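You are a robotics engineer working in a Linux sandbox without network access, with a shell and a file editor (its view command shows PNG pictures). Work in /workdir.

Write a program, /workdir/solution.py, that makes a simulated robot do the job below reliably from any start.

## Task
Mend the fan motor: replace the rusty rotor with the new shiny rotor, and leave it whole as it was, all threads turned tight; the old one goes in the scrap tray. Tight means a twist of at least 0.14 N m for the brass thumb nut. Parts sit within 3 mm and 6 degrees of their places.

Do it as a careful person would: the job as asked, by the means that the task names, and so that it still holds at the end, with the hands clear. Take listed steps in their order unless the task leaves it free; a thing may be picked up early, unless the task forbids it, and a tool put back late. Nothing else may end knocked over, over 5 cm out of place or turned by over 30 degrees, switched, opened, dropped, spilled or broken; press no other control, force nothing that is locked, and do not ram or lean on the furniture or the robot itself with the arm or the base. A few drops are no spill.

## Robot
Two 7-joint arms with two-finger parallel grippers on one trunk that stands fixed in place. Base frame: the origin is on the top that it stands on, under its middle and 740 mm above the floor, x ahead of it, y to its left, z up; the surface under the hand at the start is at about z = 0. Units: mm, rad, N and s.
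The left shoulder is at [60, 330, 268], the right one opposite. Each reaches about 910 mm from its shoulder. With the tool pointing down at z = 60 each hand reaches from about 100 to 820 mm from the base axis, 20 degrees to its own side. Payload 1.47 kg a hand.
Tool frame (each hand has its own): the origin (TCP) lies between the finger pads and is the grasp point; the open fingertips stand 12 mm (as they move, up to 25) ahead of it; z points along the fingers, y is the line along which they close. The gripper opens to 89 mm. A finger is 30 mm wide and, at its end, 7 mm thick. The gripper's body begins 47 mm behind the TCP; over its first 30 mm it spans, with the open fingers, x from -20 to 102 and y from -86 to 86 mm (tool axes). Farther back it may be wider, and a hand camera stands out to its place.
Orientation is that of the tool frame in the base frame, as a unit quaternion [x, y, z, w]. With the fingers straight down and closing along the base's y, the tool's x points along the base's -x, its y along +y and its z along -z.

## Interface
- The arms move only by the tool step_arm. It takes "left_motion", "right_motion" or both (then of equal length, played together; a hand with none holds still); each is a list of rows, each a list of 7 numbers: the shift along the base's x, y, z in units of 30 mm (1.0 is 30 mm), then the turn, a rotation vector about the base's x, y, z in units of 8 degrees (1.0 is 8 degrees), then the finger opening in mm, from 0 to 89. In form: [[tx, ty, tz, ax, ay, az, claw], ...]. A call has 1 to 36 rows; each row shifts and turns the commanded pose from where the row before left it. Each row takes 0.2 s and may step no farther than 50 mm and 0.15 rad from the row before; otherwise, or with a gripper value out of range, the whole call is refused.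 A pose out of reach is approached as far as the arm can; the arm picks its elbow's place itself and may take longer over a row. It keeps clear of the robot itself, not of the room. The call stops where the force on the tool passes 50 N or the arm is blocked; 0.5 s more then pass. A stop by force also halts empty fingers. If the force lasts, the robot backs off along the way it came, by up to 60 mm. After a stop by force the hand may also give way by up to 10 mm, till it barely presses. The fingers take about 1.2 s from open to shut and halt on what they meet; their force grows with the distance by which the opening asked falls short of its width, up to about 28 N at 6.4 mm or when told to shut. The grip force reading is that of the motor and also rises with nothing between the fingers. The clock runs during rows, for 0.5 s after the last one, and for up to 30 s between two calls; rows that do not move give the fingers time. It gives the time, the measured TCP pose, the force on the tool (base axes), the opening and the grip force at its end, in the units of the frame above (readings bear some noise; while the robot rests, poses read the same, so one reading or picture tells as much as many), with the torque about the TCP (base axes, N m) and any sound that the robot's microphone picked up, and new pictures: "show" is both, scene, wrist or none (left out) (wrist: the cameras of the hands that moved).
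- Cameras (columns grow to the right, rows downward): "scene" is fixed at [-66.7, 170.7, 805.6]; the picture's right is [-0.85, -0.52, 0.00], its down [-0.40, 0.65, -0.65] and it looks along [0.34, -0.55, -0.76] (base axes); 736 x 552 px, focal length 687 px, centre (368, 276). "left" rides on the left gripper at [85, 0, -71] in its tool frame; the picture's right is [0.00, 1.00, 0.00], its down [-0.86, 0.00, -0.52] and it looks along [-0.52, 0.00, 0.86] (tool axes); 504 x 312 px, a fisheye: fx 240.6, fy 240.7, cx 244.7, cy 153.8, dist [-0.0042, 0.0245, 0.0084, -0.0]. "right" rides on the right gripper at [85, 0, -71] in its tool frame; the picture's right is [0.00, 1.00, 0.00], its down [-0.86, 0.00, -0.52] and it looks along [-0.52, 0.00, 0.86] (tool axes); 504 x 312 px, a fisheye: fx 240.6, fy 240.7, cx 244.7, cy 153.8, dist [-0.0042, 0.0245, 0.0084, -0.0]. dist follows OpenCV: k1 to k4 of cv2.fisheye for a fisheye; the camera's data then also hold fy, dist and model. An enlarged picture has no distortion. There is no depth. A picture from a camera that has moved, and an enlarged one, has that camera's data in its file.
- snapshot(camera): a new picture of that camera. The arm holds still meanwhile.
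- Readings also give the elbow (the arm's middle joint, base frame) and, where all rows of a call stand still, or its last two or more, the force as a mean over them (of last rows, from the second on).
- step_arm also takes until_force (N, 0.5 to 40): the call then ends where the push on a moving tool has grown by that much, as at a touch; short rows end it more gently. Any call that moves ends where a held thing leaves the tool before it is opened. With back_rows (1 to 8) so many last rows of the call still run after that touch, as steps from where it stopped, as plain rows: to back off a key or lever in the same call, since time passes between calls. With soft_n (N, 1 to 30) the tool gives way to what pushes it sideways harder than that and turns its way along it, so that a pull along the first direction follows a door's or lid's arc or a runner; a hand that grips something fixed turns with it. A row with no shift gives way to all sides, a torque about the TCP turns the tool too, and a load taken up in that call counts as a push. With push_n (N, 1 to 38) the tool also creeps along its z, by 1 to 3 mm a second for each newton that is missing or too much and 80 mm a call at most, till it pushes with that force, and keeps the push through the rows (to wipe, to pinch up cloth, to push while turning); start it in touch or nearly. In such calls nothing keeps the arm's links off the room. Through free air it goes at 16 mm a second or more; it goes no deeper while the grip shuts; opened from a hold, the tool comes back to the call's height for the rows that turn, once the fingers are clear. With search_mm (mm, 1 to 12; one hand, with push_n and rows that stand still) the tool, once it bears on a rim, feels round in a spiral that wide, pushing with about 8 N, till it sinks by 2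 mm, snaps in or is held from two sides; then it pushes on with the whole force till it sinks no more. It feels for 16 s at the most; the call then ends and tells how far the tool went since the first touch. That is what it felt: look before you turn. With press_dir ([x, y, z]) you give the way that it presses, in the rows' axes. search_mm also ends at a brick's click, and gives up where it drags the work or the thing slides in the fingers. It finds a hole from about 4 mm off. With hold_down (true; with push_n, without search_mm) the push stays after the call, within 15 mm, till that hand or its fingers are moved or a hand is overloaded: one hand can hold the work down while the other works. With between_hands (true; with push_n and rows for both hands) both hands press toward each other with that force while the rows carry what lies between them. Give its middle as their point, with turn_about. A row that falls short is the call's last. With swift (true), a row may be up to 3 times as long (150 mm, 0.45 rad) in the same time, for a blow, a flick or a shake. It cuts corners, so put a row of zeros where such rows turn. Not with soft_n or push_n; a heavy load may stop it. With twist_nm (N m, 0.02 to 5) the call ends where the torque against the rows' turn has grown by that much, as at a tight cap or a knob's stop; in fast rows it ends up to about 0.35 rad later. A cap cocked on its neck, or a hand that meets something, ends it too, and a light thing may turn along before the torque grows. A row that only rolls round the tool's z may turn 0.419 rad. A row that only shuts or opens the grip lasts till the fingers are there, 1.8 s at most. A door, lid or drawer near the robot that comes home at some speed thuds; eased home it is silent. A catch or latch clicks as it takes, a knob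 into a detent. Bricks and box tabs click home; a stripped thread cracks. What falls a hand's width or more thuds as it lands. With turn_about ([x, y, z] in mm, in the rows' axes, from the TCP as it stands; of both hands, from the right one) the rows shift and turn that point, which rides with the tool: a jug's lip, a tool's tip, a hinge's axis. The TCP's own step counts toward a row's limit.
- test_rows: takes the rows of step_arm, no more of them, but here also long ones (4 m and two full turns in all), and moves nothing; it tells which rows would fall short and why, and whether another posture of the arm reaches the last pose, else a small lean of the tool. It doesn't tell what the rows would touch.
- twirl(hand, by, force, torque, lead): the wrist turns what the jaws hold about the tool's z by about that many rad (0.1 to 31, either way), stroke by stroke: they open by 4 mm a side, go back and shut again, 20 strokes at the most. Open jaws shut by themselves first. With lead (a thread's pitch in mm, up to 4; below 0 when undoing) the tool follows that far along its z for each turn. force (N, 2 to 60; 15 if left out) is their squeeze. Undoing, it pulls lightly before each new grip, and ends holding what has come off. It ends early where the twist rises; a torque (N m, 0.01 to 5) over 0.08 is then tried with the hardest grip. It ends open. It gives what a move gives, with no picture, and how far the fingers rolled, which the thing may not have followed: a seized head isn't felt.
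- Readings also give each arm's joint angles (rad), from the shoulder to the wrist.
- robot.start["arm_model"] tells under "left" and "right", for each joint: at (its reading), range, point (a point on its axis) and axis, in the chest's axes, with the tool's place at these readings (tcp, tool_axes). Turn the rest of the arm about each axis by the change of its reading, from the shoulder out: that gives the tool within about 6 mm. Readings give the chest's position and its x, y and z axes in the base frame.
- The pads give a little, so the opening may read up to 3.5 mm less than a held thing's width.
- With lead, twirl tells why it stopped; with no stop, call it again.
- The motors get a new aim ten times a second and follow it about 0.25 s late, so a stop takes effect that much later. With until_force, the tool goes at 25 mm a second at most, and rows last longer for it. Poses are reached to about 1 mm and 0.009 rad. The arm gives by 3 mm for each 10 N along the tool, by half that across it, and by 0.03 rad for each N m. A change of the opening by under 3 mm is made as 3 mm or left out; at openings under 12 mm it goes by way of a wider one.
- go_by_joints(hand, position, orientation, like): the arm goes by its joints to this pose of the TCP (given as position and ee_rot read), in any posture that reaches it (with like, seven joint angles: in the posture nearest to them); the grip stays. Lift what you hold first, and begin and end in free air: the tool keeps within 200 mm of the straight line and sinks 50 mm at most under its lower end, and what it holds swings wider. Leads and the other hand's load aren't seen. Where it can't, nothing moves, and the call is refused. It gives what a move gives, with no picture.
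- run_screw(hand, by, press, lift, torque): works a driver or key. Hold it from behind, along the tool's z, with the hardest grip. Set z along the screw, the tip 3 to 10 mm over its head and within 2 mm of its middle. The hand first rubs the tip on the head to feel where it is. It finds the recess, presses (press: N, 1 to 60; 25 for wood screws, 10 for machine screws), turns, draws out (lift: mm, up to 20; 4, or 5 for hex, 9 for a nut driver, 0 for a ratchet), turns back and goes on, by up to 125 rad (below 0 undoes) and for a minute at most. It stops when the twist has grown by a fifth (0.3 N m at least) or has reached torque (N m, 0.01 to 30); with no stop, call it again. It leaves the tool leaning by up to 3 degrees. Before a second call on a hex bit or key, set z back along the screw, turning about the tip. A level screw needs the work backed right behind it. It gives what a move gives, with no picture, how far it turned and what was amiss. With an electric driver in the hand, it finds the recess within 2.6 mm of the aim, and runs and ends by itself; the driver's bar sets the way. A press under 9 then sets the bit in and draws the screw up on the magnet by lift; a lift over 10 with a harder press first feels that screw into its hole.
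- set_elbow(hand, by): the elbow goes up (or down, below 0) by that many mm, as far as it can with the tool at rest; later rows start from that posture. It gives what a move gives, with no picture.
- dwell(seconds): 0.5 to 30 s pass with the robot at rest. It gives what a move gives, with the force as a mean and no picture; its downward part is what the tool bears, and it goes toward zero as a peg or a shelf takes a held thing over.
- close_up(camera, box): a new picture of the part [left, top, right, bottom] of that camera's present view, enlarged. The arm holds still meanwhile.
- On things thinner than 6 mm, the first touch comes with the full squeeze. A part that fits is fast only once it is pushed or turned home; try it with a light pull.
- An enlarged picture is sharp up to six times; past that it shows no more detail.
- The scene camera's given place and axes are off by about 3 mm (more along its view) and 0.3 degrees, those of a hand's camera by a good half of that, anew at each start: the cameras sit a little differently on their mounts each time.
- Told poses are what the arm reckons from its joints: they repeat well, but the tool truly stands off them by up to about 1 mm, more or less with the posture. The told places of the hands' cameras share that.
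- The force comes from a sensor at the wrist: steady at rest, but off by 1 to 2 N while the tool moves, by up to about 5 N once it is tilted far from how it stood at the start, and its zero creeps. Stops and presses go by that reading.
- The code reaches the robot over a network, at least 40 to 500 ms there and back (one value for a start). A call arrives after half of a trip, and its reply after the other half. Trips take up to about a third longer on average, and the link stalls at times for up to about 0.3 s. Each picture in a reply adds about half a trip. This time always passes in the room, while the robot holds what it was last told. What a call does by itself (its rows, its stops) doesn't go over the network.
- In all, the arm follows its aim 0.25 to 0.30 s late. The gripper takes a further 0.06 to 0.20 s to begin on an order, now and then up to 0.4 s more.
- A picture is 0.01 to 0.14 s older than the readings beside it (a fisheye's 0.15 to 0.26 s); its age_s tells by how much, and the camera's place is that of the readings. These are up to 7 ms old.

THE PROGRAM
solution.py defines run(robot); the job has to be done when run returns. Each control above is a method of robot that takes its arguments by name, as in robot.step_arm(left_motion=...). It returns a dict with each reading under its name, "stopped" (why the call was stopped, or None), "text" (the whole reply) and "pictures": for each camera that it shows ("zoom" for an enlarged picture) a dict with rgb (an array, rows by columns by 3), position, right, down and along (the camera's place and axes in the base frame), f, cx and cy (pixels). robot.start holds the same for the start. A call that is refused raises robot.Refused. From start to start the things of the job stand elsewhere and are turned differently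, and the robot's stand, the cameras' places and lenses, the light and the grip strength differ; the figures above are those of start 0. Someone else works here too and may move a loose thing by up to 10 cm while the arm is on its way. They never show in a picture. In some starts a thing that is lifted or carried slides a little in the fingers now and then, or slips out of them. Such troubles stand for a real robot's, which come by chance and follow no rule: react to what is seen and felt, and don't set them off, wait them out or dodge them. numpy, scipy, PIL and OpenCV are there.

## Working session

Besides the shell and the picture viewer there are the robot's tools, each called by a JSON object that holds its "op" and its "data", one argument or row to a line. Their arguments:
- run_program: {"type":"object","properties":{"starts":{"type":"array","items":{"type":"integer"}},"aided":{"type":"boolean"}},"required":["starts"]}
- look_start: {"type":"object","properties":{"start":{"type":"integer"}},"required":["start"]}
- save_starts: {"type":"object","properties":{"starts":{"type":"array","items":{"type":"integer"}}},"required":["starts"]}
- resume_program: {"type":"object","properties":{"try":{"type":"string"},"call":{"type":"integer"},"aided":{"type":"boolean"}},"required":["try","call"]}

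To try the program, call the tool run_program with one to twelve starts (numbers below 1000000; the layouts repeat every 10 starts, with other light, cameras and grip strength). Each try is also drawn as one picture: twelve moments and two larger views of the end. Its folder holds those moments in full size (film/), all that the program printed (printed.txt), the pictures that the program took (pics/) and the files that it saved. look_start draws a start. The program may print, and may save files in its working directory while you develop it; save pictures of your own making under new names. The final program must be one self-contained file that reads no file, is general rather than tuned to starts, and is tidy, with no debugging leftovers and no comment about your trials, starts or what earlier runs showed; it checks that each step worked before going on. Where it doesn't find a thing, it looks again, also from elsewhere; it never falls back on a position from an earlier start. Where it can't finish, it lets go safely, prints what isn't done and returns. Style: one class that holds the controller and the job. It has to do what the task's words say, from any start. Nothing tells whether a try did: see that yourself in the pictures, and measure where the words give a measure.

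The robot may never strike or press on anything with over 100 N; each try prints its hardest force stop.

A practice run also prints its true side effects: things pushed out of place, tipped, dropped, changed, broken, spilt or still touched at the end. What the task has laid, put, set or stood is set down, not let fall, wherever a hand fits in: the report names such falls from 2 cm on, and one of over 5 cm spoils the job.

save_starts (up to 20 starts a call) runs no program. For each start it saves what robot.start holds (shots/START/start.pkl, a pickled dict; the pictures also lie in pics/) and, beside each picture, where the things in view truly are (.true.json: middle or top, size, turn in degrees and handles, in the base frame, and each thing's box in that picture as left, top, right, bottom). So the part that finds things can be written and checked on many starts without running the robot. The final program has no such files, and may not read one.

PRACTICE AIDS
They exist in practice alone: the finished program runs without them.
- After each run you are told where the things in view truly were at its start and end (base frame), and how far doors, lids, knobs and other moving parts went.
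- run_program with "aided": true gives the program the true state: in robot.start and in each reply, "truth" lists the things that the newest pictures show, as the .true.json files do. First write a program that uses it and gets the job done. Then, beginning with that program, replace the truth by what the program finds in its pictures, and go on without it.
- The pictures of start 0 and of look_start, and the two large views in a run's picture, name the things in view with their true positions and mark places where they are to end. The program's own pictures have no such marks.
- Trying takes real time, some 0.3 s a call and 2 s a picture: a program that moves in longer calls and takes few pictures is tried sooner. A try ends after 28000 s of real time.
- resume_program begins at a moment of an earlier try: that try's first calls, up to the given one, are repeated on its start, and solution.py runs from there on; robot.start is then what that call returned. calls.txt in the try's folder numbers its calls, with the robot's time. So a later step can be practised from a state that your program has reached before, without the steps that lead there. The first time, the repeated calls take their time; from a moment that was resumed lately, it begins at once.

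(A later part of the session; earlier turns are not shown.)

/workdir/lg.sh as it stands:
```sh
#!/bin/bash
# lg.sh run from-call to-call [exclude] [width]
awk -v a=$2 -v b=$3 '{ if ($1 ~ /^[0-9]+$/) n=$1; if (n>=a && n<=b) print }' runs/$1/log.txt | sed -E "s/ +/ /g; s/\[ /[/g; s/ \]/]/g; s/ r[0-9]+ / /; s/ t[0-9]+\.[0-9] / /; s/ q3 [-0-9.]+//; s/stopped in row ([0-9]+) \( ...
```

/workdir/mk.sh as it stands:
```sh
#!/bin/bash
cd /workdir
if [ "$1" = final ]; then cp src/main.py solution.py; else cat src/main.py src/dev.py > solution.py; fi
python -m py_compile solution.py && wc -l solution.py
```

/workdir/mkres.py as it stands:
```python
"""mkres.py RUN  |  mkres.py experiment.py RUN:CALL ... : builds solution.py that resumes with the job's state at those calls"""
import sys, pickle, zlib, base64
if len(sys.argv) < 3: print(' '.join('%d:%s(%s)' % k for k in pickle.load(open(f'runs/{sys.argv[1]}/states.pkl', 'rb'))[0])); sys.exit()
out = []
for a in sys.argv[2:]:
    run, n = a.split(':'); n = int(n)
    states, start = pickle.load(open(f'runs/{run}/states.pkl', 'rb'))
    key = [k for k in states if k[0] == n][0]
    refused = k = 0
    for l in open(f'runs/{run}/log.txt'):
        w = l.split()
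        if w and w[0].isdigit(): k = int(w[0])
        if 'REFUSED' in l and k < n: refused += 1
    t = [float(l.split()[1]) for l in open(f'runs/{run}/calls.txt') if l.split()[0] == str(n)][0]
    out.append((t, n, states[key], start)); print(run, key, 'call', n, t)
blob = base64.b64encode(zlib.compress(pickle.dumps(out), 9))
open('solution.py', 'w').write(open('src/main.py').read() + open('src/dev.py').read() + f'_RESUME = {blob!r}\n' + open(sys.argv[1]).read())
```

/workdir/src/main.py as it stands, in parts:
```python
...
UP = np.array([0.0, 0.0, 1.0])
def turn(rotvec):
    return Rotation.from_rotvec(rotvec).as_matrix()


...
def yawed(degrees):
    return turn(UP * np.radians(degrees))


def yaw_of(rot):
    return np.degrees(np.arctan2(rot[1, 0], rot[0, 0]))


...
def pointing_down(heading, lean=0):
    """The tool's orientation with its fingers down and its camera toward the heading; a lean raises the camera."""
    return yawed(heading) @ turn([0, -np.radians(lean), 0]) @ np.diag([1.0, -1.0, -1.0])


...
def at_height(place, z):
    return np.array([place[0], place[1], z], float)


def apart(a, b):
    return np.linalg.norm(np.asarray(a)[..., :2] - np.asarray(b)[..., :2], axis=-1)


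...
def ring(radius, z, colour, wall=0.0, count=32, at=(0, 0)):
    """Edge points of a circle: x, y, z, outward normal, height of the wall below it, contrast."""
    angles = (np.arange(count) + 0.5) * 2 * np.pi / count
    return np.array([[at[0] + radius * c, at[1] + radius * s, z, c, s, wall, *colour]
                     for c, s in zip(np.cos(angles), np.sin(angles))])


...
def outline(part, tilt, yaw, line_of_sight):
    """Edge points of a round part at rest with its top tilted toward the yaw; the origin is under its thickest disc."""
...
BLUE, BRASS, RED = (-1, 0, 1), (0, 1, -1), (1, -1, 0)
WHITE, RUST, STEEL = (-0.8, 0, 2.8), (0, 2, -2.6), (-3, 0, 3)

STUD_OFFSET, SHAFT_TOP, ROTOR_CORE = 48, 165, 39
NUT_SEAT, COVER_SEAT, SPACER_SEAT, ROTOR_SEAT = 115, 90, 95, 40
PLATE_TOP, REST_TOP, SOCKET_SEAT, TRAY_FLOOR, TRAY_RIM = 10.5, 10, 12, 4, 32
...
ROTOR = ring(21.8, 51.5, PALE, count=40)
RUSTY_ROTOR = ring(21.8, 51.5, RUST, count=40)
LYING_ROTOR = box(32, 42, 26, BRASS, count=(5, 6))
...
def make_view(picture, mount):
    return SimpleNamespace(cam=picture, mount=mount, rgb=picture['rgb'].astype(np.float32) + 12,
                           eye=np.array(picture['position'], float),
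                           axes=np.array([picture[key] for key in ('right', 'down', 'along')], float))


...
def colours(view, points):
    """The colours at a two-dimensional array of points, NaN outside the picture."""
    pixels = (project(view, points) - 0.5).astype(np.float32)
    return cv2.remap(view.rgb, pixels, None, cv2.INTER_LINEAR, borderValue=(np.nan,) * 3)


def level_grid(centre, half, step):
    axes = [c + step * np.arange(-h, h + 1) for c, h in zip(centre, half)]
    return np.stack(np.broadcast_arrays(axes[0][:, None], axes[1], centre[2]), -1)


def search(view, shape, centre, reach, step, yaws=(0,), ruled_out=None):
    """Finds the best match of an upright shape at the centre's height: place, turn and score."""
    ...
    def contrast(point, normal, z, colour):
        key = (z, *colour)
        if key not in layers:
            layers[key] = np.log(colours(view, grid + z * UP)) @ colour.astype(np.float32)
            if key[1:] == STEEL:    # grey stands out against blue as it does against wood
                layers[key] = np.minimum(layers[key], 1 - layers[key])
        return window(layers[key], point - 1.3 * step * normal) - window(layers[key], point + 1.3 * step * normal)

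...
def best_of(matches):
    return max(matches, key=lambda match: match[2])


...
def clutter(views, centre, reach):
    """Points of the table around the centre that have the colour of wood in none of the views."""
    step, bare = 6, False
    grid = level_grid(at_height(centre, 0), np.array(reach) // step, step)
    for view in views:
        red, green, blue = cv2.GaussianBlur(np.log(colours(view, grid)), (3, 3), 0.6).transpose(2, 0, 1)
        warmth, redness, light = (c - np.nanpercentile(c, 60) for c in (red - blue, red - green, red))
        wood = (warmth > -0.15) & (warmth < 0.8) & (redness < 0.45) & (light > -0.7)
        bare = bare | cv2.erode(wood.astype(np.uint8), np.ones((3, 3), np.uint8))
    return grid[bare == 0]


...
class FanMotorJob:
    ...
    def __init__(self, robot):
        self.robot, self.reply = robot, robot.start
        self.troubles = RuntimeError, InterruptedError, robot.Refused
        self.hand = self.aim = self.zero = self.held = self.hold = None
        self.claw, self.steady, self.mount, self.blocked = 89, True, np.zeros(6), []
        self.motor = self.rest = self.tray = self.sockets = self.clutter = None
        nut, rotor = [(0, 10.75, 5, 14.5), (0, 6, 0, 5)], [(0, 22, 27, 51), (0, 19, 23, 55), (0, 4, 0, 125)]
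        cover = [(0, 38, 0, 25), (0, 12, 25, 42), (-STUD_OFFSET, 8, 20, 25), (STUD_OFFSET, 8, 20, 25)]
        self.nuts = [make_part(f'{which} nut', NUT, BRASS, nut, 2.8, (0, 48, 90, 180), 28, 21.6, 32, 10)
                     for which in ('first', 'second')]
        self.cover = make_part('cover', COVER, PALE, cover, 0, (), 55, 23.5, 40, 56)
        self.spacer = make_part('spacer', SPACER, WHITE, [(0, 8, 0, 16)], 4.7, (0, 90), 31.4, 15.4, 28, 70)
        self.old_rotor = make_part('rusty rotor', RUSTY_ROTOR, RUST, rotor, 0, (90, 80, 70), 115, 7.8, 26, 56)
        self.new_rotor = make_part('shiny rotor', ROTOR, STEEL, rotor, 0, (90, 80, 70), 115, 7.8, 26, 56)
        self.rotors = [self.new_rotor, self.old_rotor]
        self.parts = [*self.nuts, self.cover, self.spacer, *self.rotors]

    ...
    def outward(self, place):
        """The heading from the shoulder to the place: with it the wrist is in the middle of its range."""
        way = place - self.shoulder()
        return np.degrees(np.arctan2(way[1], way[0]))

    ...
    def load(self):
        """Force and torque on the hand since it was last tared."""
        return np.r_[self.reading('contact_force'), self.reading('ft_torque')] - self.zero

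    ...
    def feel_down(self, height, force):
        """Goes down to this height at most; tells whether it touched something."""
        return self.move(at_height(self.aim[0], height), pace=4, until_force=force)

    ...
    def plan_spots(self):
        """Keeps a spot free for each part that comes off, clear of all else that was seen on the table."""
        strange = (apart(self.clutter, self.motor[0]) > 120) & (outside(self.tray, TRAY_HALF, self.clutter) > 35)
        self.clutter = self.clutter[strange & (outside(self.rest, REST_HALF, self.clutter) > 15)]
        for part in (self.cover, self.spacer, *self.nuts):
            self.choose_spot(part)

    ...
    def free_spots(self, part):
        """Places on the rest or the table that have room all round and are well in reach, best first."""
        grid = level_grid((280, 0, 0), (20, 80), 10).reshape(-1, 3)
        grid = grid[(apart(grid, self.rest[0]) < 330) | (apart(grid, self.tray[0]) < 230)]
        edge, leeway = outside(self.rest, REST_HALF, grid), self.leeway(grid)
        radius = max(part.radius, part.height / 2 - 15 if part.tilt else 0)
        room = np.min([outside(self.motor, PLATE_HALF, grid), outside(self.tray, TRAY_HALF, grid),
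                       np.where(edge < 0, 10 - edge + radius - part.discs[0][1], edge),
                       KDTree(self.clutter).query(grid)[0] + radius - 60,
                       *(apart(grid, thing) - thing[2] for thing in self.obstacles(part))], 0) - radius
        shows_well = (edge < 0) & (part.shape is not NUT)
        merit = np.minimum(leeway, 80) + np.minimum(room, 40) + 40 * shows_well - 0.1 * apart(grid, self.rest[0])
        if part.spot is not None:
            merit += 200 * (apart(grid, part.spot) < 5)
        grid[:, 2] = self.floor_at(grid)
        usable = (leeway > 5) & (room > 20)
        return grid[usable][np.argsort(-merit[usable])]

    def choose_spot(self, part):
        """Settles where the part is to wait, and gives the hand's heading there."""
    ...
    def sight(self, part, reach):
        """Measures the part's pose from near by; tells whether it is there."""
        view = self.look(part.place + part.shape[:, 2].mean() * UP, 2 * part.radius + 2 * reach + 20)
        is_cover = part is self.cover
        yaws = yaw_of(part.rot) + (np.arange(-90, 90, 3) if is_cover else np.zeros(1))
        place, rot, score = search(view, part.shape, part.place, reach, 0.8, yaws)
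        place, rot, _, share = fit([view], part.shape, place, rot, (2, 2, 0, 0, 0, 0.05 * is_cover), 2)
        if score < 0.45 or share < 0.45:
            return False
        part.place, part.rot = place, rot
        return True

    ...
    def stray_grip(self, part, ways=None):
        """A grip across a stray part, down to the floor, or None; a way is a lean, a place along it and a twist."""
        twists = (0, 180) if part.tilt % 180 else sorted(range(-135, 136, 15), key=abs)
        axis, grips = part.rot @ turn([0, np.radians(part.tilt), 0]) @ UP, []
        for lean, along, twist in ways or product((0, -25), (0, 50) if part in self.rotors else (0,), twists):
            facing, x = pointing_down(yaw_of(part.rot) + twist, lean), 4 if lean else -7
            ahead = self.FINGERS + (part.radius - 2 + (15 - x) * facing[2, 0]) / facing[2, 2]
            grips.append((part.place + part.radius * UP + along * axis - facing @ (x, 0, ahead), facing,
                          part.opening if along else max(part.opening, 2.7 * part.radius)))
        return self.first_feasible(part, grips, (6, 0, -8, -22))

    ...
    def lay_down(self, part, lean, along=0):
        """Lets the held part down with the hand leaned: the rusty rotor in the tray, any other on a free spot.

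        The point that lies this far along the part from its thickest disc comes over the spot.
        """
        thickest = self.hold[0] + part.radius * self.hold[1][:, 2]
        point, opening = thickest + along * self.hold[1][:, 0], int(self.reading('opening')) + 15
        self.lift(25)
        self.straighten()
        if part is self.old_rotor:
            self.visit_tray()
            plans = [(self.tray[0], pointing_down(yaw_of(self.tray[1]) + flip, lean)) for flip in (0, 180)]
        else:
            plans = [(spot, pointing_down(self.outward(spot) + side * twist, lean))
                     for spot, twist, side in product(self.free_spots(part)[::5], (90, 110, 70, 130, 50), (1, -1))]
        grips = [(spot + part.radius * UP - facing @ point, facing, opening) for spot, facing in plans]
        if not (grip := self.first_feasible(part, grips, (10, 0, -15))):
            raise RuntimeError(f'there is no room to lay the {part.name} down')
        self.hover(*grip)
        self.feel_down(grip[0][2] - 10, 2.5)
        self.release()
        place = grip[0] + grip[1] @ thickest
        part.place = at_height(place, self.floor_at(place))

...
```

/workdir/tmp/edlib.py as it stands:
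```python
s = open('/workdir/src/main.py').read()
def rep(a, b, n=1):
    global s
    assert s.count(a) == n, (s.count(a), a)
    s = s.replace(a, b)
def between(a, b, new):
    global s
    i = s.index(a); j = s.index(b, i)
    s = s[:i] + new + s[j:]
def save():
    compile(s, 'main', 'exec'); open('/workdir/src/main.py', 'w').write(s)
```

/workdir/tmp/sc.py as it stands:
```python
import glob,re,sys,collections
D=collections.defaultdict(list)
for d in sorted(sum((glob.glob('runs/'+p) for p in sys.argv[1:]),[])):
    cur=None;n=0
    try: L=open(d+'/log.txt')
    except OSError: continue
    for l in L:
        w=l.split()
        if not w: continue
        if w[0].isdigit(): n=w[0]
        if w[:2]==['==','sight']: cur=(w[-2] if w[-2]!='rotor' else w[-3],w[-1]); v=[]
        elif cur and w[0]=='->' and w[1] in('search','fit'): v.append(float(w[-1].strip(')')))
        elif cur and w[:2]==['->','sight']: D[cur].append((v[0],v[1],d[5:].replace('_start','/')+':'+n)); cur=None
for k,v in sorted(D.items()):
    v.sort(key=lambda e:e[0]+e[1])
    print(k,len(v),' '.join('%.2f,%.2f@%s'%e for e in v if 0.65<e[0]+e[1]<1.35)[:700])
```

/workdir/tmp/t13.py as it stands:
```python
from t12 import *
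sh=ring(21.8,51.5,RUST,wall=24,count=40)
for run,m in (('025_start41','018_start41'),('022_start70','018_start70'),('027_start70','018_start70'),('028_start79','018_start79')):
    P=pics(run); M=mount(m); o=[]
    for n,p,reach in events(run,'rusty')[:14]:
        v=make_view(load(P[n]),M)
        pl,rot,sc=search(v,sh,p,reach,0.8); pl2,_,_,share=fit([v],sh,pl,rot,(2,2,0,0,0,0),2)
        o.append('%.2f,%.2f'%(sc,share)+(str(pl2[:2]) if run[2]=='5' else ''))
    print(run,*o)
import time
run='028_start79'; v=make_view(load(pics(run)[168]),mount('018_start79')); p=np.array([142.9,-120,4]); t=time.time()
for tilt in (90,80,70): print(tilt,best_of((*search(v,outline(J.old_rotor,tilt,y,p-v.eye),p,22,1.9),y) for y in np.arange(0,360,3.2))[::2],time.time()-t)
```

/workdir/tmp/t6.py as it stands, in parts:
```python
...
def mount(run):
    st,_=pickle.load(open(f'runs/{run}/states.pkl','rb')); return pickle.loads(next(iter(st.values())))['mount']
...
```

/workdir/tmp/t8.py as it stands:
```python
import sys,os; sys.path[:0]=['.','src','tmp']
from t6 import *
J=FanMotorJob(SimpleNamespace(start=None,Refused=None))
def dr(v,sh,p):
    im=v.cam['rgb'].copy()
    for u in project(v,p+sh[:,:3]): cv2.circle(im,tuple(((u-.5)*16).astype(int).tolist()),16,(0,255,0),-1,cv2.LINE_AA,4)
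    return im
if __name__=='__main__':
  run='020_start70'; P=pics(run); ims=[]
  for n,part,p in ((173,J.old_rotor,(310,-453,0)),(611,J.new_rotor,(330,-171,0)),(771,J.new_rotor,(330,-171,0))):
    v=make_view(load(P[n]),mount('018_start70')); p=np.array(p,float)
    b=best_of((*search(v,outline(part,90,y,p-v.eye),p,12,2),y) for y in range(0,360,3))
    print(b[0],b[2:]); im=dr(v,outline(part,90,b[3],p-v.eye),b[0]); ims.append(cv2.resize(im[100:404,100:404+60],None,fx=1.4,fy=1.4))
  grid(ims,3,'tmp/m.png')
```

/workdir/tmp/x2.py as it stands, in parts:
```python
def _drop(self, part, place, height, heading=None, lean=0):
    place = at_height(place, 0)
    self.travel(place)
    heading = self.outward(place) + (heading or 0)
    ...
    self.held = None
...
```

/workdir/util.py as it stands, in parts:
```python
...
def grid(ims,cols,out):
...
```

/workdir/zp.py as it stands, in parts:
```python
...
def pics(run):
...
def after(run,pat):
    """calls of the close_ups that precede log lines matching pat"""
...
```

View /workdir/tmp/m.png

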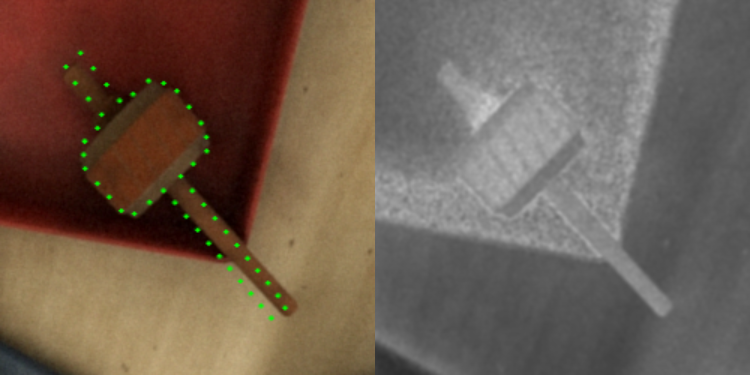

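```bash
cd /workdir/tmp && cat > e25.py <<'E'
from edlib import *
rep('''            layers[key] = np.log(colours(view, grid + z * UP)) @ colour.astype(np.float32)
            if key[1:] == STEEL:    # grey stands out against blue as it does against wood
                layers[key] = np.minimum(layers[key], 1 - layers[key])
''', '''            logs = np.log(colours(view, grid + z * UP))
            layers[key] = logs @ np.float32(colour)
            if ceiling := CEILINGS.get(key[1:]):
                layers[key] = np.minimum(layers[key], logs @ np.float32(ceiling[:3]) + ceiling[3])
''')
rep('''(-3, 0, 3)
''', '''(-3, 0, 3)
# Ceilings (weights and an offset) let steel stand out against the blue plate too, and rust against shade in the tray.
CEILINGS = {STEEL: (3, 0, -3, 1), RUST: (0, 2, 0, -8.8)}
''')
rep("RUSTY_ROTOR = ring(21.8, 51.5, RUST, count=40)", "RUSTY_ROTOR = ring(21.8, 51.5, RUST, wall=24, count=40)")
rep('''        if score < 0.45 or share < 0.45:
''', '''        if score < (0.7 if part in self.rotors else 0.4) or share < 0.35 or score + share < 0.95:
''')
save()
E
python e25.py; cd ..; cat > tmp/t15.py <<'E'
from t12 import *
import main
cases=[('028_start79',168,(149,-133,4),'018_start79'),('027_start70',after('027_start70',r'-> best .*0\.95')[0][0],(257,-391,0),'018_start70')]
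for n,l in after('022_start70',r'-> best .*\{90: 0\.[89]')[:1]: cases.append(('022_start70',n,np.array(re.search(r'\[(.*?)\]',l)[1].split(),float),'018_start70'))
for d in sorted(glob.glob('runs/018_*')):
    run=d[5:]
    for n,l in after(run,r'-> search arr22')[:1]:
        cases.append((run,n,np.array(re.findall(r'\[(.*?)\]',l)[1].split(),float)+[0,0,4],run))
for c in (None,(0,2,0,-8.4),(0,2,0,-8.8),(0,2,0,-9.2),(-1,2.5,0,-6.2)):
    main.CEILINGS[RUST]=c; o=[]
    for run,n,p,m in cases:
        v=make_view(load(pics(run)[n]),mount(m)); p=np.array(p,float)
        b=best_of((*search(v,outline(J.old_rotor,t,y,p-v.eye),p,12,1.9),t) for t in (90,80) for y in np.arange(0,360,3.2))
        o.append('%.2f/%d'%b[2:])
    print(c,*o)
E
python tmp/t15.py
```

```text
None 0.55/90 0.96/90 0.90/80 0.80/90 0.82/90 0.80/80 0.89/90 0.80/80 0.82/80 0.84/90 0.83/90 0.82/90 0.75/90 0.82/90 0.77/90
(0, 2, 0, -8.4) 0.94/80 0.96/90 0.90/80 0.81/90 0.86/90 0.82/90 0.89/90 0.83/80 0.89/90 0.86/90 0.87/80 0.90/90 0.83/90 0.86/80 0.87/80
(0, 2, 0, -8.8) 0.97/90 0.96/90 0.93/80 0.85/90 0.91/90 0.90/90 0.91/90 0.89/90 0.93/90 0.87/90 0.92/90 0.93/90 0.91/80 0.94/90 0.90/80
(0, 2, 0, -9.2) 0.99/90 0.96/90 0.92/80 0.88/90 0.91/80 0.89/90 0.92/90 0.96/90 0.92/90 0.93/90 0.96/90 0.96/90 0.98/90 0.97/90 0.86/90
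(-1, 2.5, 0, -6.2) 0.96/80 0.96/90 0.92/80 0.83/90 0.89/90 0.90/90 0.92/90 0.90/90 0.93/90 0.89/90 0.91/90 0.94/90 0.89/80 0.93/90 0.94/80
```

```bash
cd /workdir && sed -i 's/(0, 2, 0, -8.8)/(0, 2, 0, -9.1)/; s/(90, 80, 70), 115/(90, 80), 115/' src/main.py && cat > tmp/t16.py <<'E'
from t12 import *
sh=outline(J.old_rotor,90,0,UP)
for d in sorted(glob.glob('runs/01[78]_*'))+['runs/024_start70','runs/025_start41','runs/023_start70','runs/026_start79']:
    run=d[5:]; m=run if run[1]=='1' else '018'+run[3:]
    for n,l in after(run,r'-> search arr22')[:1]:
        p=np.array(re.findall(r'\[(.*?)\]',l)[0].split(),float)+[0,0,4]
        v=make_view(load(pics(run)[n]),mount(m))
        print(run[:3]+run[-2:],l.split()[-1][:-1],'%.2f'%search(v,sh,p,80,2,range(0,360,4))[2],end=' | ')
E
python tmp/t16.py; python tmp/t13.py | head -4
```

```text
01741 0.54 0.91 | 01745 0.64 0.92 | 01748 0.61 0.91 | 01749 0.61 0.90 | 01760 0.56 0.92 | 01761 0.61 0.88 | 01762 0.64 0.91 | 01763 0.55 0.89 | 01764 0.63 0.93 | 01766 0.59 0.92 | 01767 0.69 0.96 | 01769 0.60 0.91 | 01841 0.58 0.89 | 01845 0.65 0.94 | 01861 0.60 0.90 | 01863 0.60 0.92 | 01864 0.65 0.95 | 01867 0.67 0.96 | 01870 0.55 0.84 | 01872 0.67 0.94 | 01875 0.62 0.89 | 01876 0.59 0.96 | 01878 0.64 0.93 | 01879 0.67 0.83 | 02470 0.24 0.62 | 02541 0.23 0.61 | 02370 0.26 0.64 | 02679 0.40 0.54 | 025_start41 0.90,0.93[ 271.06 -219.17] 0.85,0.60[ 270.86 -218.43]
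022_start70 0.30,0.12 0.30,0.17 0.46,0.28 0.46,0.17 0.46,0.30 0.47,0.23 0.47,0.33 0.50,0.25 0.50,0.38 0.46,0.25 0.48,0.25 0.48,0.25
027_start70 0.43,0.30 0.47,0.30 0.49,0.23 0.44,0.20 0.47,0.28 0.49,0.30 0.45,0.30 0.45,0.25
028_start79 0.22,0.20 0.18,0.10 0.34,0.20 0.45,0.30 0.49,0.50 0.31,0.35 0.47,0.42 0.47,0.47 0.28,0.20 0.34,0.25 0.20,0.30 0.43,0.25 0.40,0.30 0.30,0.17
```

```bash
cd /workdir
python mkres.py tmp/x2.py 018_start70:140 018_start41:143 018_start79:130
```

```text
018_start70 (140, 'scrap', 'rusty rotor') call 140 264.8
018_start41 (143, 'scrap', 'rusty rotor') call 143 302.1
018_start79 (130, 'scrap', 'rusty rotor') call 130 281.9
```

{"op": "resume_program", "data": {
  "try": "018_start70",
  "call": 140,
  "aided": true
}}

```text
start 70: the program ran to its end; ended at 542 s after 182 calls; force stops 0; side effects: none; picture: runs/029_start70/film.png
truly, at the start (base frame, mm): fan motor body middle [207.0, -288.0, 63.0], turned -92.0 degrees; shiny rotor middle [272.0, -86.0, 75.0], turned -88.0 degrees; motor end cover middle [207.0, -288.0, 111.0], turned -92.0 degrees; brass thumb nut middle [209.0, -241.0, 122.0], turned -92.0 degrees; brass thumb nut middle [206.0, -336.0, 122.0], turned -92.0 degrees; rusty rotor middle [207.0, -288.0, 103.0], turned -92.0 degrees; scrap tray top [231.0, -563.0, 4.0], turned -109.0 degrees; scrap tray middle [231.0, -563.0, 16.0], turned -109.0 degrees; motor parts rest middle [215.0, -34.0, 15.0], turned -88.0 degrees; blue work t-shirt middle [464.0, 145.0, 43.0], its own corners (two of the hem, then the upper outer ends) [[587.0, 86.0, 2.0], [471.0, 148.0, 1.0], [486.0, 278.0, 1.0], [481.0, 35.0, 1.0]], the middle of its top edge [345.0, 170.0, 4.0], 14% lying open; fan motor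 leaflet middle [473.0, -287.0, 133.0], turned -84.0 degrees
truly, at the end (base frame, mm): fan motor body middle [207.0, -289.0, 63.0], turned -92.0 degrees; shiny rotor middle [207.0, -288.0, 103.0], turned -147.0 degrees; nylon spacer middle [139.0, -109.0, 18.0], turned -38.0 degrees; motor end cover middle [180.0, -28.0, 31.0], turned -40.0 degrees; brass thumb nut middle [350.0, -610.0, 8.0], turned 179.0 degrees; brass thumb nut middle [250.0, 100.0, 8.0], turned -87.0 degrees; rusty rotor middle [233.0, -539.0, 26.0], turned -26.0 degrees; scrap tray top [231.0, -563.0, 4.0], turned -109.0 degrees; fan motor leaflet middle [473.0, -287.0, 133.0], turned -84.0 degrees; motor parts rest middle [216.0, -32.0, 15.0], turned -88.0 degrees; scrap tray middle [231.0, -563.0, 16.0], turned -109.0 degrees; blue work t-shirt middle [464.0, 145.0, 43.0], its own corners (two of the hem, then the upper outer ends) [[587.0, 86.0, 2.0], [471.0, 148.0, 1.0], [486.0, 278.0, 1.0], [481.0, 35.0, 1.0]], the middle of its top edge [345.0, 170.0, 4.0], 14% lying open
ok rusty rotor 203
ok shiny rotor 322
calls 322 t 542.4 real 549
```

{"op": "resume_program", "data": {
  "try": "018_start79",
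  "call": 130,
  "aided": true
}}

```text
start 79: the program ran to its end; ended at 635 s after 225 calls; force stops 2, the hardest at 50 N; side effects: fm rotor old was dropped, not set down; picture: runs/030_start79/film.png
truly, at the start (base frame, mm): fan motor body middle [226.0, 43.0, 63.0], turned -112.0 degrees; shiny rotor middle [277.0, 247.0, 75.0], turned -92.0 degrees; motor end cover middle [226.0, 43.0, 111.0], turned -112.0 degrees; brass thumb nut middle [245.0, 88.0, 122.0], turned -112.0 degrees; brass thumb nut middle [208.0, -1.0, 122.0], turned -112.0 degrees; rusty rotor middle [226.0, 43.0, 103.0], turned -112.0 degrees; scrap tray top [169.0, -186.0, 4.0], turned -90.0 degrees; fan motor leaflet middle [459.0, 43.0, 133.0], turned -99.0 degrees; motor parts rest middle [224.0, 305.0, 15.0], turned -92.0 degrees
truly, at the end (base frame, mm): fan motor body middle [226.0, 43.0, 63.0], turned -112.0 degrees; shiny rotor middle [38.0, 66.0, 22.0], turned 65.0 degrees; nylon spacer middle [219.0, 600.0, 8.0], turned 10.0 degrees; motor end cover middle [289.0, 520.0, 21.0], turned -13.0 degrees; brass thumb nut middle [271.0, 631.0, 8.0], turned -67.0 degrees; brass thumb nut middle [340.0, 600.0, 8.0], turned -60.0 degrees; rusty rotor middle [169.0, -173.0, 26.0], turned 180.0 degrees; scrap tray top [169.0, -186.0, 4.0], turned -90.0 degrees; scrap tray middle [169.0, -186.0, 16.0], turned -90.0 degrees; motor parts rest middle [224.0, 305.0, 15.0], turned -92.0 degrees
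ok rusty rotor 174
the shiny rotor cannot be picked up 350
calls 351 t 634.7 real 734
```

```bash
cd /workdir && X='fit|close_up|== sight|-> search|-> sight|== stray|== hover|== locate|go_b|step[0-9]+ .* 2[78][0-9]\.|test every|== try|== resc|== close'; ./lg.sh 030_start79 139 174 "$X" 150 | head -30; echo ...; grep -n 'passed\|50 N' runs/030_start79/log.txt | cut -c1-260; ./lg.sh 030_start79 190 350 "$X|test|step|best" 120 | grep -v ' T shiny.*,2[0-9][0-9],' | head -60
```

```text
 T rusty rotor (226,43,226,-112,0)
 T rusty rotor (202,-171,227,-127,0)
 T rusty rotor (202,-170,227,-127,0)
 T rusty rotor (202,-170,226,-127,0)
#### DROP rusty rotor
== recover rusty rotor
 T rusty rotor (202,-171,67,-125,1)
 T rusty rotor (202,-170,67,-125,0)
== scrap rusty rotor
== take_out rusty rotor
 -> locate => True
== choose_heading rusty rotor [200.77 -170.93 4.] 15
== choose_heading rusty rotor [200.77 -170.93 4.] 6
 -> choose_heading => -74.30
 149 step2 [201.2 -170.7 196.9] yaw-74.3/tilt0.5 F [0.1 0.1 -0.1] T [-0.03 -0.03 -0.01] op 25.9 0.1 
 150 step1 [201.4 -170.2 169.] yaw-74.3/tilt0.5 F [-0.1 0. 0.] T [0.01 -0.04 -0.01] op 25.9 0.0 uf5 
 153 step1 [202.5 -171.4 169.3] yaw-74.3/tilt0.5 F [0.1 -0.1 -0.4] T [0.01 -0.02 -0.01] op 25.9 0.1 
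 154 step2 [202.3 -170.7 118.9] yaw-74.3/tilt0.5 F [0. 0. -0.2] T [0. -0.04 -0.01] op 25.9 0.1 uf4 
 155 step2 [202.3 -170.7 119.] yaw-74.3/tilt0.5 F [0. 0.2 -0.2] T [-0.01 -0.04 -0.01] op 7.7 27.4 
 T rusty rotor (203,-170,67,-125,1)
 -> close_on => True
 156 step1 [201.8 -170.8 144.4] yaw-74.3/tilt0.5 F [0. 0.2 -3.1] T [-0.02 -0.03 0.] op 7.7 28.0 uf9 
 T rusty rotor (202,-170,92,-125,1)
== visit_tray
 T rusty rotor (203,-171,228,-125,1)
 T rusty rotor (170,-189,227,-129,0)
== stand_in_tray rusty rotor
 T rusty rotor (171,-188,227,-140,0)
 163 step5 [168.9 -226.9 199.5] yaw-89.5/tilt9.9 F [-0.2 0.3 -3.1] T [0. -0.05 0.02] op 7.7 28.2 
 T rusty rotor (170,-235,148,-141,10)
...
229:   232 step14 t438.0 r325 [131.  127.8  25.4] yaw52.7/tilt0.6 F [ 0.   0.6 -1.8] T [ 0.12 -0.12 -0.01] op 7.0 28.2 q3 0.51 {'until_force': 2.5} stopped in row 14 (left hand): the force on the tool passed its limit at 50 N (the readings are from after the s
284:   260 step14 t495.1 r443 [131.  126.4  25.5] yaw51.7/tilt0.1 F [ 0.3 -0.2 -3.2] T [ 0.14 -0.1   0.  ] op 7.0 27.7 q3 0.54 {'until_force': 2.5} stopped in row 14 (left hand): the force on the tool passed its limit at 50 N (the readings are from after the s
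 T shiny rotor (269,161,98,-27,12)
#### DROP shiny rotor
== recover shiny rotor
 T shiny rotor (193,170,22,-96,90)
== put_on shiny rotor
== pick_up shiny rotor
== visit_rest
 -> locate => True
 -> stray_grip => ([157.76 174.07 27.4] yaw173.7 26)
 -> close_on => True
== lay_down shiny rotor 0.00 23.50
 T shiny rotor (192,170,47,-96,90)
 T shiny rotor (111,101,76,132,105)
 T shiny rotor (111,101,30,132,105)
== release
 T shiny rotor (112,95,22,142,90)
 -> locate => True
 -> stray_grip => ([132.28 122.77 27.4] yaw52.6 26)
 T shiny rotor (112,95,22,143,90)
 -> close_on => True
== lay_down shiny rotor 0.00 23.50
 T shiny rotor (111,95,48,143,90)
 T shiny rotor (112,104,74,113,105)
 T shiny rotor (113,104,27,113,105)
== release
 T shiny rotor (114,96,22,140,90)
 -> locate => True
 -> stray_grip => ([136.6 122.73 27.4] yaw49.4 26)
 T shiny rotor (115,96,22,140,90)
 -> close_on => True
== lay_down shiny rotor 0.00 23.50
 T shiny rotor (114,96,47,139,90)
 T shiny rotor (112,103,75,34,105)
 T shiny rotor (112,103,28,34,105)
== release
 T shiny rotor (108,100,22,143,90)
 -> locate => True
 -> stray_grip => ([128.27 126.74 27.4] yaw52.5 26)
 T shiny rotor (38,66,22,65,90)
 -> close_on => False
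== visit_rest
 -> locate => True
 -> locate => True
 -> locate => True
 -> locate => True
 -> locate => True
 -> locate => True
== let_go
```

```bash
cd /workdir && X='fit|close_up|== sight|-> search|-> sight|== stray|== hover|== locate|go_b|step[0-9]+ .* 2[78][0-9]\.|test|== try|== resc|== close|best'; ./lg.sh 029_start70 240 312 "$X" 120 | grep -v ' T shiny.*,2[0-9][0-9],' | head -60
```

```text
 -> locate => True
== choose_heading shiny rotor [187.84 -147.88 0.] 15
== choose_heading shiny rotor [187.84 -147.88 0.] 6
 -> choose_heading => 54.93
 243 step2 [188.2 -147.9 196.9] yaw54.9/tilt0.5 F [-0.2 0.2 -0.1] T [-0.03 -0.02 0.] op 25.9 0.0 
 244 step1 [187.9 -147.8 164.3] yaw54.9/tilt0.4 F [-0.4 0.3 -0.3] T [-0.06 -0.06 0.01] op 25.9 0.0 uf5 
 -> locate => True
 -> stray_grip => ([187.09 -150.62 27.4] yaw44.5 59.40)
 256 step5 [186.5 -151.6 72.5] yaw44.4/tilt0.1 F [-0.4 0.6 -0.6] T [-0.1 -0.05 0.] op 59.2 0.2 uf8 
 257 step1 [186.6 -151.5 72.7] yaw44.4/tilt0.1 F [-0.3 0.6 -0.5] T [-0.09 -0.02 0.01] op 59.2 0.0 
 258 step2 [186.7 -151.3 31.6] yaw44.4/tilt0.3 F [-1. 0.7 0.6] T [-0.05 -0.04 0.02] op 59.2 0.5 uf4 TOUCH2
 T shiny rotor (175,-171,22,-45,90)
 259 step2 [187.1 -150.6 33.9] yaw44.4/tilt0.3 F [-0.9 -2.3 8.6] T [0.05 0.02 -0.01] op 43.5 27.2 
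 T shiny rotor (169,-169,20,-44,99)
 T nylon spacer (139,-109,18,-38,0)
 T cover (180,-28,31,-40,0)
 T motor parts rest (216,-32,15,-88,0)
 -> close_on => True
== lay_down shiny rotor 0.00 23.50
 260 step1 [186.6 -151.5 56.7] yaw44.4/tilt0.4 F [-0.2 0.6 -3.6] T [-0.07 -0.04 0.] op 43.5 26.9 uf9 
 T shiny rotor (168,-170,42,-44,99)
 268 step5 [387.7 -711.1 78.7] yaw-135.7/tilt0.1 F [-0.6 0.5 -3.3] T [-0.09 -0.07 0.01] op 43.5 27.6 uf8 
 T shiny rotor (405,-693,64,136,100)
 269 step14 [387.9 -711.3 34.2] yaw-135.7/tilt0.1 F [-0.6 0.7 -2.6] T [-0.09 -0.04 0.01] op 43.5 27.6 uf2.5 TOUCH14
 T shiny rotor (405,-693,20,136,100)
== release
 270 step2 [387.9 -711.3 34.1] yaw-135.7/tilt0.1 F [-0.3 0.6 -0.5] T [-0.09 -0.03 0.01] op 62.1 0.0 
 T shiny rotor (402,-695,22,134,90)
 -> locate => True
 -> stray_grip => ([419.27 -673.41 31.36] yaw47.5/tilt25.0 26)
 281 step5 [418.8 -673.6 75.9] yaw47.7/tilt25.0 F [1. 0.6 -1.] T [-0.1 0.19 -0.05] op 25.9 0.0 uf8 
 282 step1 [419. -673.7 76.3] yaw47.7/tilt25.0 F [1. 0.6 -0.9] T [-0.1 0.17 -0.04] op 25.9 0.1 
 283 step2 [418.9 -673.5 31.9] yaw47.5/tilt25.1 F [1. 0.6 -1.1] T [-0.11 0.19 -0.06] op 25.9 0.1 uf4 
 284 step2 [419.1 -673.4 32.] yaw47.7/tilt25.0 F [1.6 0.2 -0.9] T [-0.1 0.22 -0.03] op 7.7 27.9 
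 T shiny rotor (400,-693,22,137,90)
 -> close_on => True
== lay_down shiny rotor 65 -17
 285 step1 [419.2 -672.7 56.7] yaw47.7/tilt25.0 F [1.4 0.2 -4.2] T [0.04 0.16 -0.09] op 7.7 27.5 uf9 
 T shiny rotor (401,-693,47,138,90)
 292 step4 [403.2 -657.1 134.] yaw46.9/tilt64.9 F [-3. 0.8 -1.6] T [-0.32 -0.03 -0.29] op 7.7 27.5 uf8 
 T shiny rotor (409,-650,106,125,0)
 293 step14 [402.6 -657.7 90.2] yaw46.9/tilt64.9 F [-3. 0.6 -1.3] T [-0.33 0. -0.28] op 7.7 28.0 uf2.5 TOUCH13
 T shiny rotor (409,-650,63,125,0)
== release
 294 step2 [402.7 -657.8 90.4] yaw46.9/tilt64.9 F [-2.9 0.7 1.5] T [-0.31 -0.03 -0.28] op 25.9 0.1 
 -> locate => True
== choose_heading shiny rotor [409.84 -650.81 0.] 15
== choose_heading shiny rotor [409.84 -650.81 0.] 6
 -> choose_heading => -72.52
 302 step2 [410.1 -650.9 197.4] yaw-72.3/tilt0.3 F [-0.7 0.3 -0.8] T [-0.05 -0.1 0.] op 25.9 0.1 
 303 step1 [409.9 -650.7 165.] yaw-72.3/tilt0.3 F [-0.3 0.5 -0.5] T [-0.07 -0.04 0.01] op 25.9 0.1 uf5 
 306 step1 [410. -650.8 165.4] yaw-72.3/tilt0.2 F [-0.3 0.5 -0.4] T [-0.07 -0.03 0.01] op 25.9 0.0 
 307 step2 [409.4 -650.6 115.1] yaw-72.3/tilt0.2 F [-0.2 0.5 -0.7] T [-0.09 -0.03 0.] op 25.9 0.0 uf4 
 308 step2 [409.4 -650.6 115.1] yaw-72.3/tilt0.2 F [-0.3 0.7 -0.4] T [-0.1 -0.05 0.] op 7.7 27.8 
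 -> close_on => True
 309 step1 [409.9 -651. 140.5] yaw-72.3/tilt0.3 F [-0.3 0.4 -3.4] T [-0.08 -0.04 0.01] op 7.7 27.9 uf9 
 T shiny rotor (409,-651,88,125,0)
== visit_motor
```

```bash
cd /workdir && ./lg.sh 030_start79 218 233 'test|fit|==' 125; echo; ./lg.sh 030_start79 295 312 'test|fit|==|search|close_up' 150 | head -20
```

```text
 218 step1 [158. 174. 279.7] yaw173.3/tilt0.1 F [-0.3 0.1 -0.3] T [-0.01 -0.06 0.] op 25.9 0.1 
 219 step5 [157.6 173.8 72.] yaw173.3/tilt0.1 F [0.2 0.1 -0.6] T [-0.01 -0.01 -0.01] op 25.9 0.0 uf8 
 220 step1 [157.5 173.7 71.9] yaw173.3 F [0. 0.3 0.] T [-0.02 -0.03 -0.01] op 25.9 0.1 
 221 step2 [157.5 173.9 26.9] yaw173.3/tilt0.1 F [0. 0. 0.2] T [0.01 -0.04 -0.02] op 25.9 0.0 uf4 
 222 step2 [157.3 174. 26.9] yaw173.3/tilt0.2 F [-0.3 0.2 0.2] T [0. -0.04 -0.02] op 7.0 27.8 
 -> close_on => True
 223 step1 [156.9 174.3 52.1] yaw173.5/tilt0.4 F [-0.4 0.6 -3.2] T [-0.04 0.09 -0.01] op 7.0 28.4 uf9 
 T shiny rotor (192,170,47,-96,90)
 224 step7 [156.8 173.7 279.6] yaw173.3/tilt0.2 F [0. -0.1 -3.] T [0.03 0.12 0.] op 7.0 28.4 
 T shiny rotor (193,170,275,-96,90)
 225 step1 [156.5 173.7 279.9] yaw173.3/tilt0.2 F [-0.2 -0.1 -3.] T [0.04 0.1 -0.01] op 7.0 28.1 
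 T shiny rotor (192,170,275,-97,90)
 227 go_b [225.9 42.7 279.4] yaw-59.7/tilt0.3 F [0. 0.2 -2.8] T [-0.16 -0.11 0.] op 7.0 27.6 
 T shiny rotor (208,74,274,31,90)
 228 go_b [131.1 126.1 280.9] yaw-71.0/tilt0.7 F [3.2 -0.9 1.3] T [0.27 0.11 -0.27] op 7.0 28.3 the left upper arm leant on s
 T shiny rotor (121,159,285,7,105)
 229 step6 [130.6 127.2 279.6] yaw52.9/tilt0.2 F [-0.2 0. -3.] T [0.13 -0.13 -0.02] op 7.0 27.6 the left upper arm leant on s
 T shiny rotor (110,100,285,132,106)
 230 step1 [130.9 126.8 279.7] yaw52.7/tilt0.7 F [-0.2 0.2 -3.] T [0.11 -0.15 -0.01] op 7.0 27.6 
 T shiny rotor (111,100,285,132,105)
 231 step5 [130.7 127.5 71.4] yaw52.7/tilt0.6 F [0.1 0. -3.2] T [0.13 -0.1 -0.01] op 7.0 27.9 uf8 
 T shiny rotor (111,101,76,132,105)
 232 step14 [131. 127.8 25.4] yaw52.7/tilt0.6 F [0. 0.6 -1.8] T [0.12 -0.12 -0.01] op 7.0 28.2 uf2.5 stopped in row 14 (left 
 T shiny rotor (111,101,30,132,105)
 233 step2 [131.1 127.5 25.6] yaw52.7/tilt0.6 F [-0.4 0.1 0.] T [-0.04 -0.08 -0.01] op 25.0 0.0 
 T shiny rotor (112,95,22,142,90)

 -> best ([93.6 81.5 0.] yaw0.0 0.93 90 52.53) {80: 0.89, 90: 0.93}
 -> sight_stray => True
 -> locate => True
 -> stray_grip => ([128.27 126.74 27.4] yaw52.5 26)
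 301 go_b [128.4 126.6 280.] yaw-71.6/tilt0.2 F [-0.1 0.1 -0.2] T [-0.01 -0.05 -0.01] op 25.0 0.0 
 302 step6 [128.3 126.5 279.7] yaw52.8/tilt0.1 F [0.3 0. 0.] T [0.01 0. -0.01] op 25.0 0.2 
 303 step1 [128.4 126.5 279.7] yaw52.5/tilt0.3 F [-0.2 0. 0.] T [0.02 -0.06 0.] op 25.0 0.1 
 304 step5 [128.5 127.1 72.3] yaw52.5/tilt0.2 F [-0.3 0.2 0.] T [-0.02 -0.07 0.] op 25.0 0.1 uf8 
 T shiny rotor (38,66,22,65,90)
 305 step1 [128.6 127.1 72.5] yaw52.6/tilt0.2 F [-0.2 0.3 -0.2] T [-0.03 -0.05 0.] op 25.0 0.1 
 306 step2 [127.9 127.1 27.1] yaw52.6/tilt0.2 F [-0.2 0.3 0.1] T [-0.03 -0.05 -0.01] op 25.0 0.0 uf4 
 307 step2 [127.9 127.1 27.1] yaw52.6/tilt0.2 F [-0.1 0.3 -0.1] T [-0.04 -0.04 -0.01] op 0.0 23.0 
 308 step1 [127.9 127.1 27.] yaw52.6/tilt0.2 F [-0.2 0.4 0.1] T [-0.04 -0.05 -0.01] op 25.9 0.0 
 -> close_on => False
 309 step8 [127.8 127.3 280.1] yaw52.6/tilt0.1 F [-0.3 0. -0.4] T [0.01 -0.08 -0.01] op 25.9 0.1 
 310 step1 [127.8 127.1 279.7] yaw52.6/tilt0.2 F [-0.1 0.1 -0.4] T [-0.01 -0.05 0.] op 25.9 0.1 
 311 go_b [93.9 81.5 279.6] yaw-82.3/tilt0.2 F [-0.2 0.4 -0.4] T [-0.04 -0.06 0.] op 25.9 0.0 
```

```bash
cd /workdir && grep -h 'leant on' runs/030_start79/log.txt | head -1 | cut -c120-400; grep -c 'leant on' runs/0[123]*/log.txt | grep -v ':0'; python - <<'E'
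import pickle,numpy as np
for s in range(20):
    S=pickle.load(open(f'shots/{s}/start.pkl','rb')); print(s,np.round(S['pictures']['scene']['position']),end=' ')
E
ls runs/030_start79/film | head -20
```

```text
63  the left upper arm leant on something, up to 7 N
runs/030_start79/log.txt:5
0 [-67. 171. 806.] 1 [-173.  315.  731.] 2 [  53. -792.  860.] 3 [-59. 264. 838.] 4 [-191.  449.  836.] 5 [-36. 143. 840.] 6 [-176.  154.  756.] 7 [-796.  781.  707.] 8 [-203.  270.  663.] 9 [ 54. 845. 409.] 10 [-605.  440.  650.] 11 [-114.  285.  816.] 12 [-289.  537.  817.] 13 [-133.  241.  848.] 14 [-111.  182.  975.] 15 [-51. 202. 834.] 16 [-100.   46.  873.] 17 [-372.  233.  452.] 18 [-114.  -42.  787.] 19 [ -83.  -12. 1019.] 00_282s.png
01_298s.png
02_332s.png
03_351s.png
04_370s.png
05_412s.png
06_435s.png
07_492s.png
08_522s.png
09_549s.png
10_609s.png
11_635s.png
```

```bash
cd /workdir/tmp && cat > e26.py <<'E'
from edlib import *
rep("grid = grid[(apart(grid, self.rest[0]) < 330) | (apart(grid, self.tray[0]) < 230)]", "grid = grid[(apart(grid, self.rest[0]) < 430) | (apart(grid, self.tray[0]) < 260)]")
rep('''    return grid[bare == 0]
''', '''    bare[:, [0, -1]] = 0
    return grid[bare == 0]
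''')
rep('''"""Points of the table around the centre that have the colour of wood in none of the views."""''', '''"""Points of the table around the centre that have the colour of wood in none of the views, and its two ends."""''')
rep('''        axis, grips = part.rot @ turn([0, np.radians(part.tilt), 0]) @ UP, []
''', '''        depth, grips = min(part.radius - 2, 12), []
''')
rep("(part.radius - 2 + (15 - x) * facing[2, 0])", "(depth + (15 - x) * facing[2, 0])")
rep("along * axis - facing", "along * part.rot[:, 0] - facing")
rep("A grip across a stray part, down to the floor, or None;", "A grip across a stray part, or None;")
rep("self.feel_down(grip[0][2] - 10, 2.5)", "self.feel_down(grip[0][2] - 6, 2.5)")
rep("plans = [(self.tray[0], pointing_down(yaw_of(self.tray[1]) + flip, lean)) for flip in (0, 180)]", '''plans = [(at_height(self.tray[0], TRAY_FLOOR), pointing_down(yaw_of(self.tray[1]) + flip, lean))
                     for flip in (0, 180)]''')
rep("grid = level_grid((280, 0, 0), (20, 80), 10).reshape(-1, 3)", "grid = level_grid((280, round(self.motor[0][1], -1), 0), (20, 70), 10).reshape(-1, 3)")
save()
E
python e26.py; cd ..; awk 'length>120' src/main.py; python tmp/t5.py; cat > tmp/t11.py <<'E'
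import pickle,sys,time; sys.path[:0]=['.','src']
from main import *; from util import grid
for s in (0,1,2,3,4,5,6,8,9):
    S=pickle.load(open(f'data/state{s}.pkl','rb'))
    vs=[make_view(v,S['mount']) for v in S['views']]
    J=FanMotorJob(SimpleNamespace(start=S['start'],Refused=ValueError)); J.hand=S['hand']; J.motor,J.rest,J.tray=S['motor'],S['rest'],S['tray']
    J.new_rotor.place,J.new_rotor.in_motor=S['rotor'],False
    J.sockets=[J.rest[1].T@(at_height(p,12)-J.rest[0]) for p in (S['rotor'],S['socket'])]
    J.clutter=clutter(vs[:2],(300,J.motor[0][1]),(320,760))
    J.in_reach=lambda p:True
    J.plan_spots()
    for part in (*J.nuts,J.cover,J.spacer):
        h=J.choose_spot(part); p=part.spot; part.place,part.in_motor,part.handled=p,False,True; part.rot=yawed(h+yaw_of(J.motor[1])-J.outward(J.motor[0]))
    r=J.new_rotor; J.held=r; r.tilt=90
    sp=J.free_spots(r); print(s,len(sp),sp[0],end=' | ')
E
python tmp/t11.py
```

```text
[270. 100.   0.] 45 66 | [ 350. -610.    0.] 0 188 | [190. -30.  10.] 0 77 | [ 160. -110.   10.] 0 27 | 0 0.8
[ 380. -400.    0.] -60 113 | [ 380. -470.    0.] -45 134 | [ 280. -560.    0.] 0 103 | [ 370. -340.    0.] -60 95 | 1 0.8
[170.  50.  10.] 45 56 | [ 400. -580.    0.] -30 198 | [170. -70.  10.] 0 67 | [200.  20.  10.] 60 86 | 2 1.0
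[240. -20.   0.] 90 126 | [160.   0.   0.] -60 45 | [ 360. -460.    0.] 0 112 | [200.   0.   0.] 105 85 | 3 0.9
[210. 670.   0.] 0 140 | [350. 650.   0.] 0 188 | [270. 580.   0.] 0 111 | [170. 620.   0.] 0 95 | 4 0.7
[290.  70.   0.] 135 102 | [ 390. -560.    0.] -15 187 | [150. -70.  10.] 0 51 | [170.  40.  10.] -60 60 | 5 1.1
[320.   0.   0.] 60 175 | [170.  30.  10.] 15 58 | [140. -80.  10.] -120 46 | [200. -10.  10.] 75 85 | 6 0.8
[160.  30.  10.] -75 48 | [ 360. -620.    0.] 0 202 | [160. -70.  10.] 0 60 | [ 260. -660.    0.] 0 171 | 8 1.3
[150. 610.   0.] 0 79 | [260. 630.   0.] 0 146 | [290. 520.   0.] 0 83 | [210. 590.   0.] 0 85 | 9 0.5
0 344 [ 420. -680.    0.] | 1 64 [ 160. -610.    0.] | 2 382 [ 300. -700.    0.] | 3 248 [160.  90.  10.] | 4 184 [290. 730.   0.] | 5 396 [ 410. -660.    0.] | 6 425 [ 150. -730.    0.] | 8 229 [ 160. -700.    0.] | 9 144 [360. 640.   0.] | 
```

View /workdir/tmp/m.png

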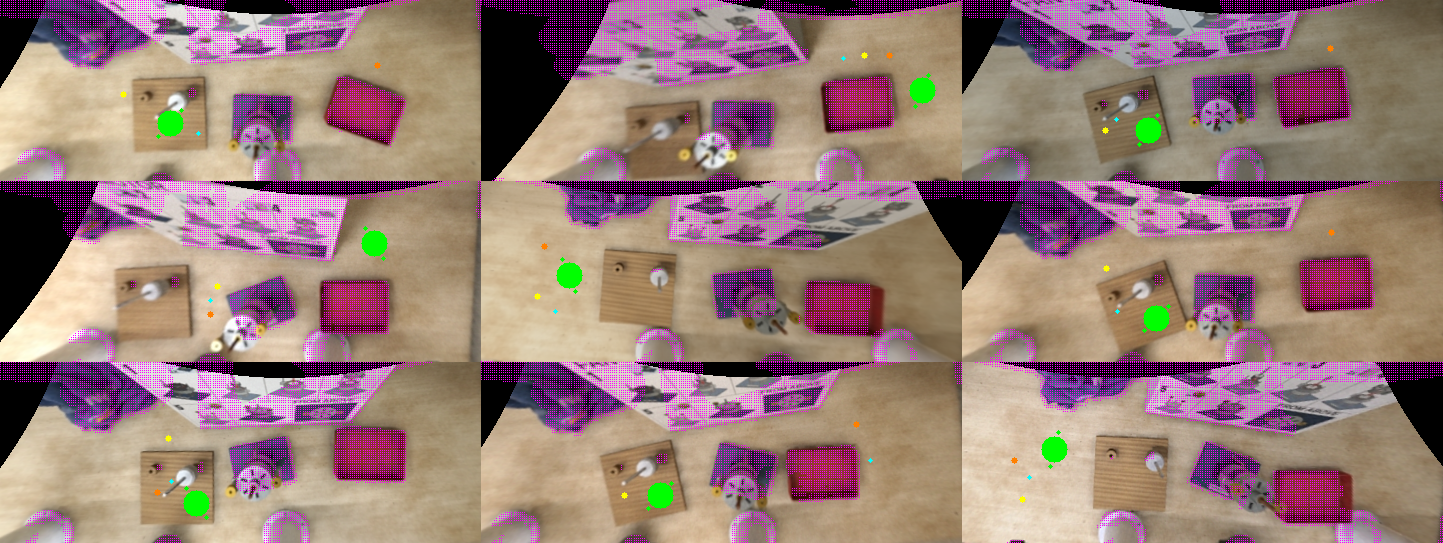

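```bash
cd /workdir && cp src/main.py src/main_v6.py
./mk.sh dev
```

```text
1397 solution.py
```

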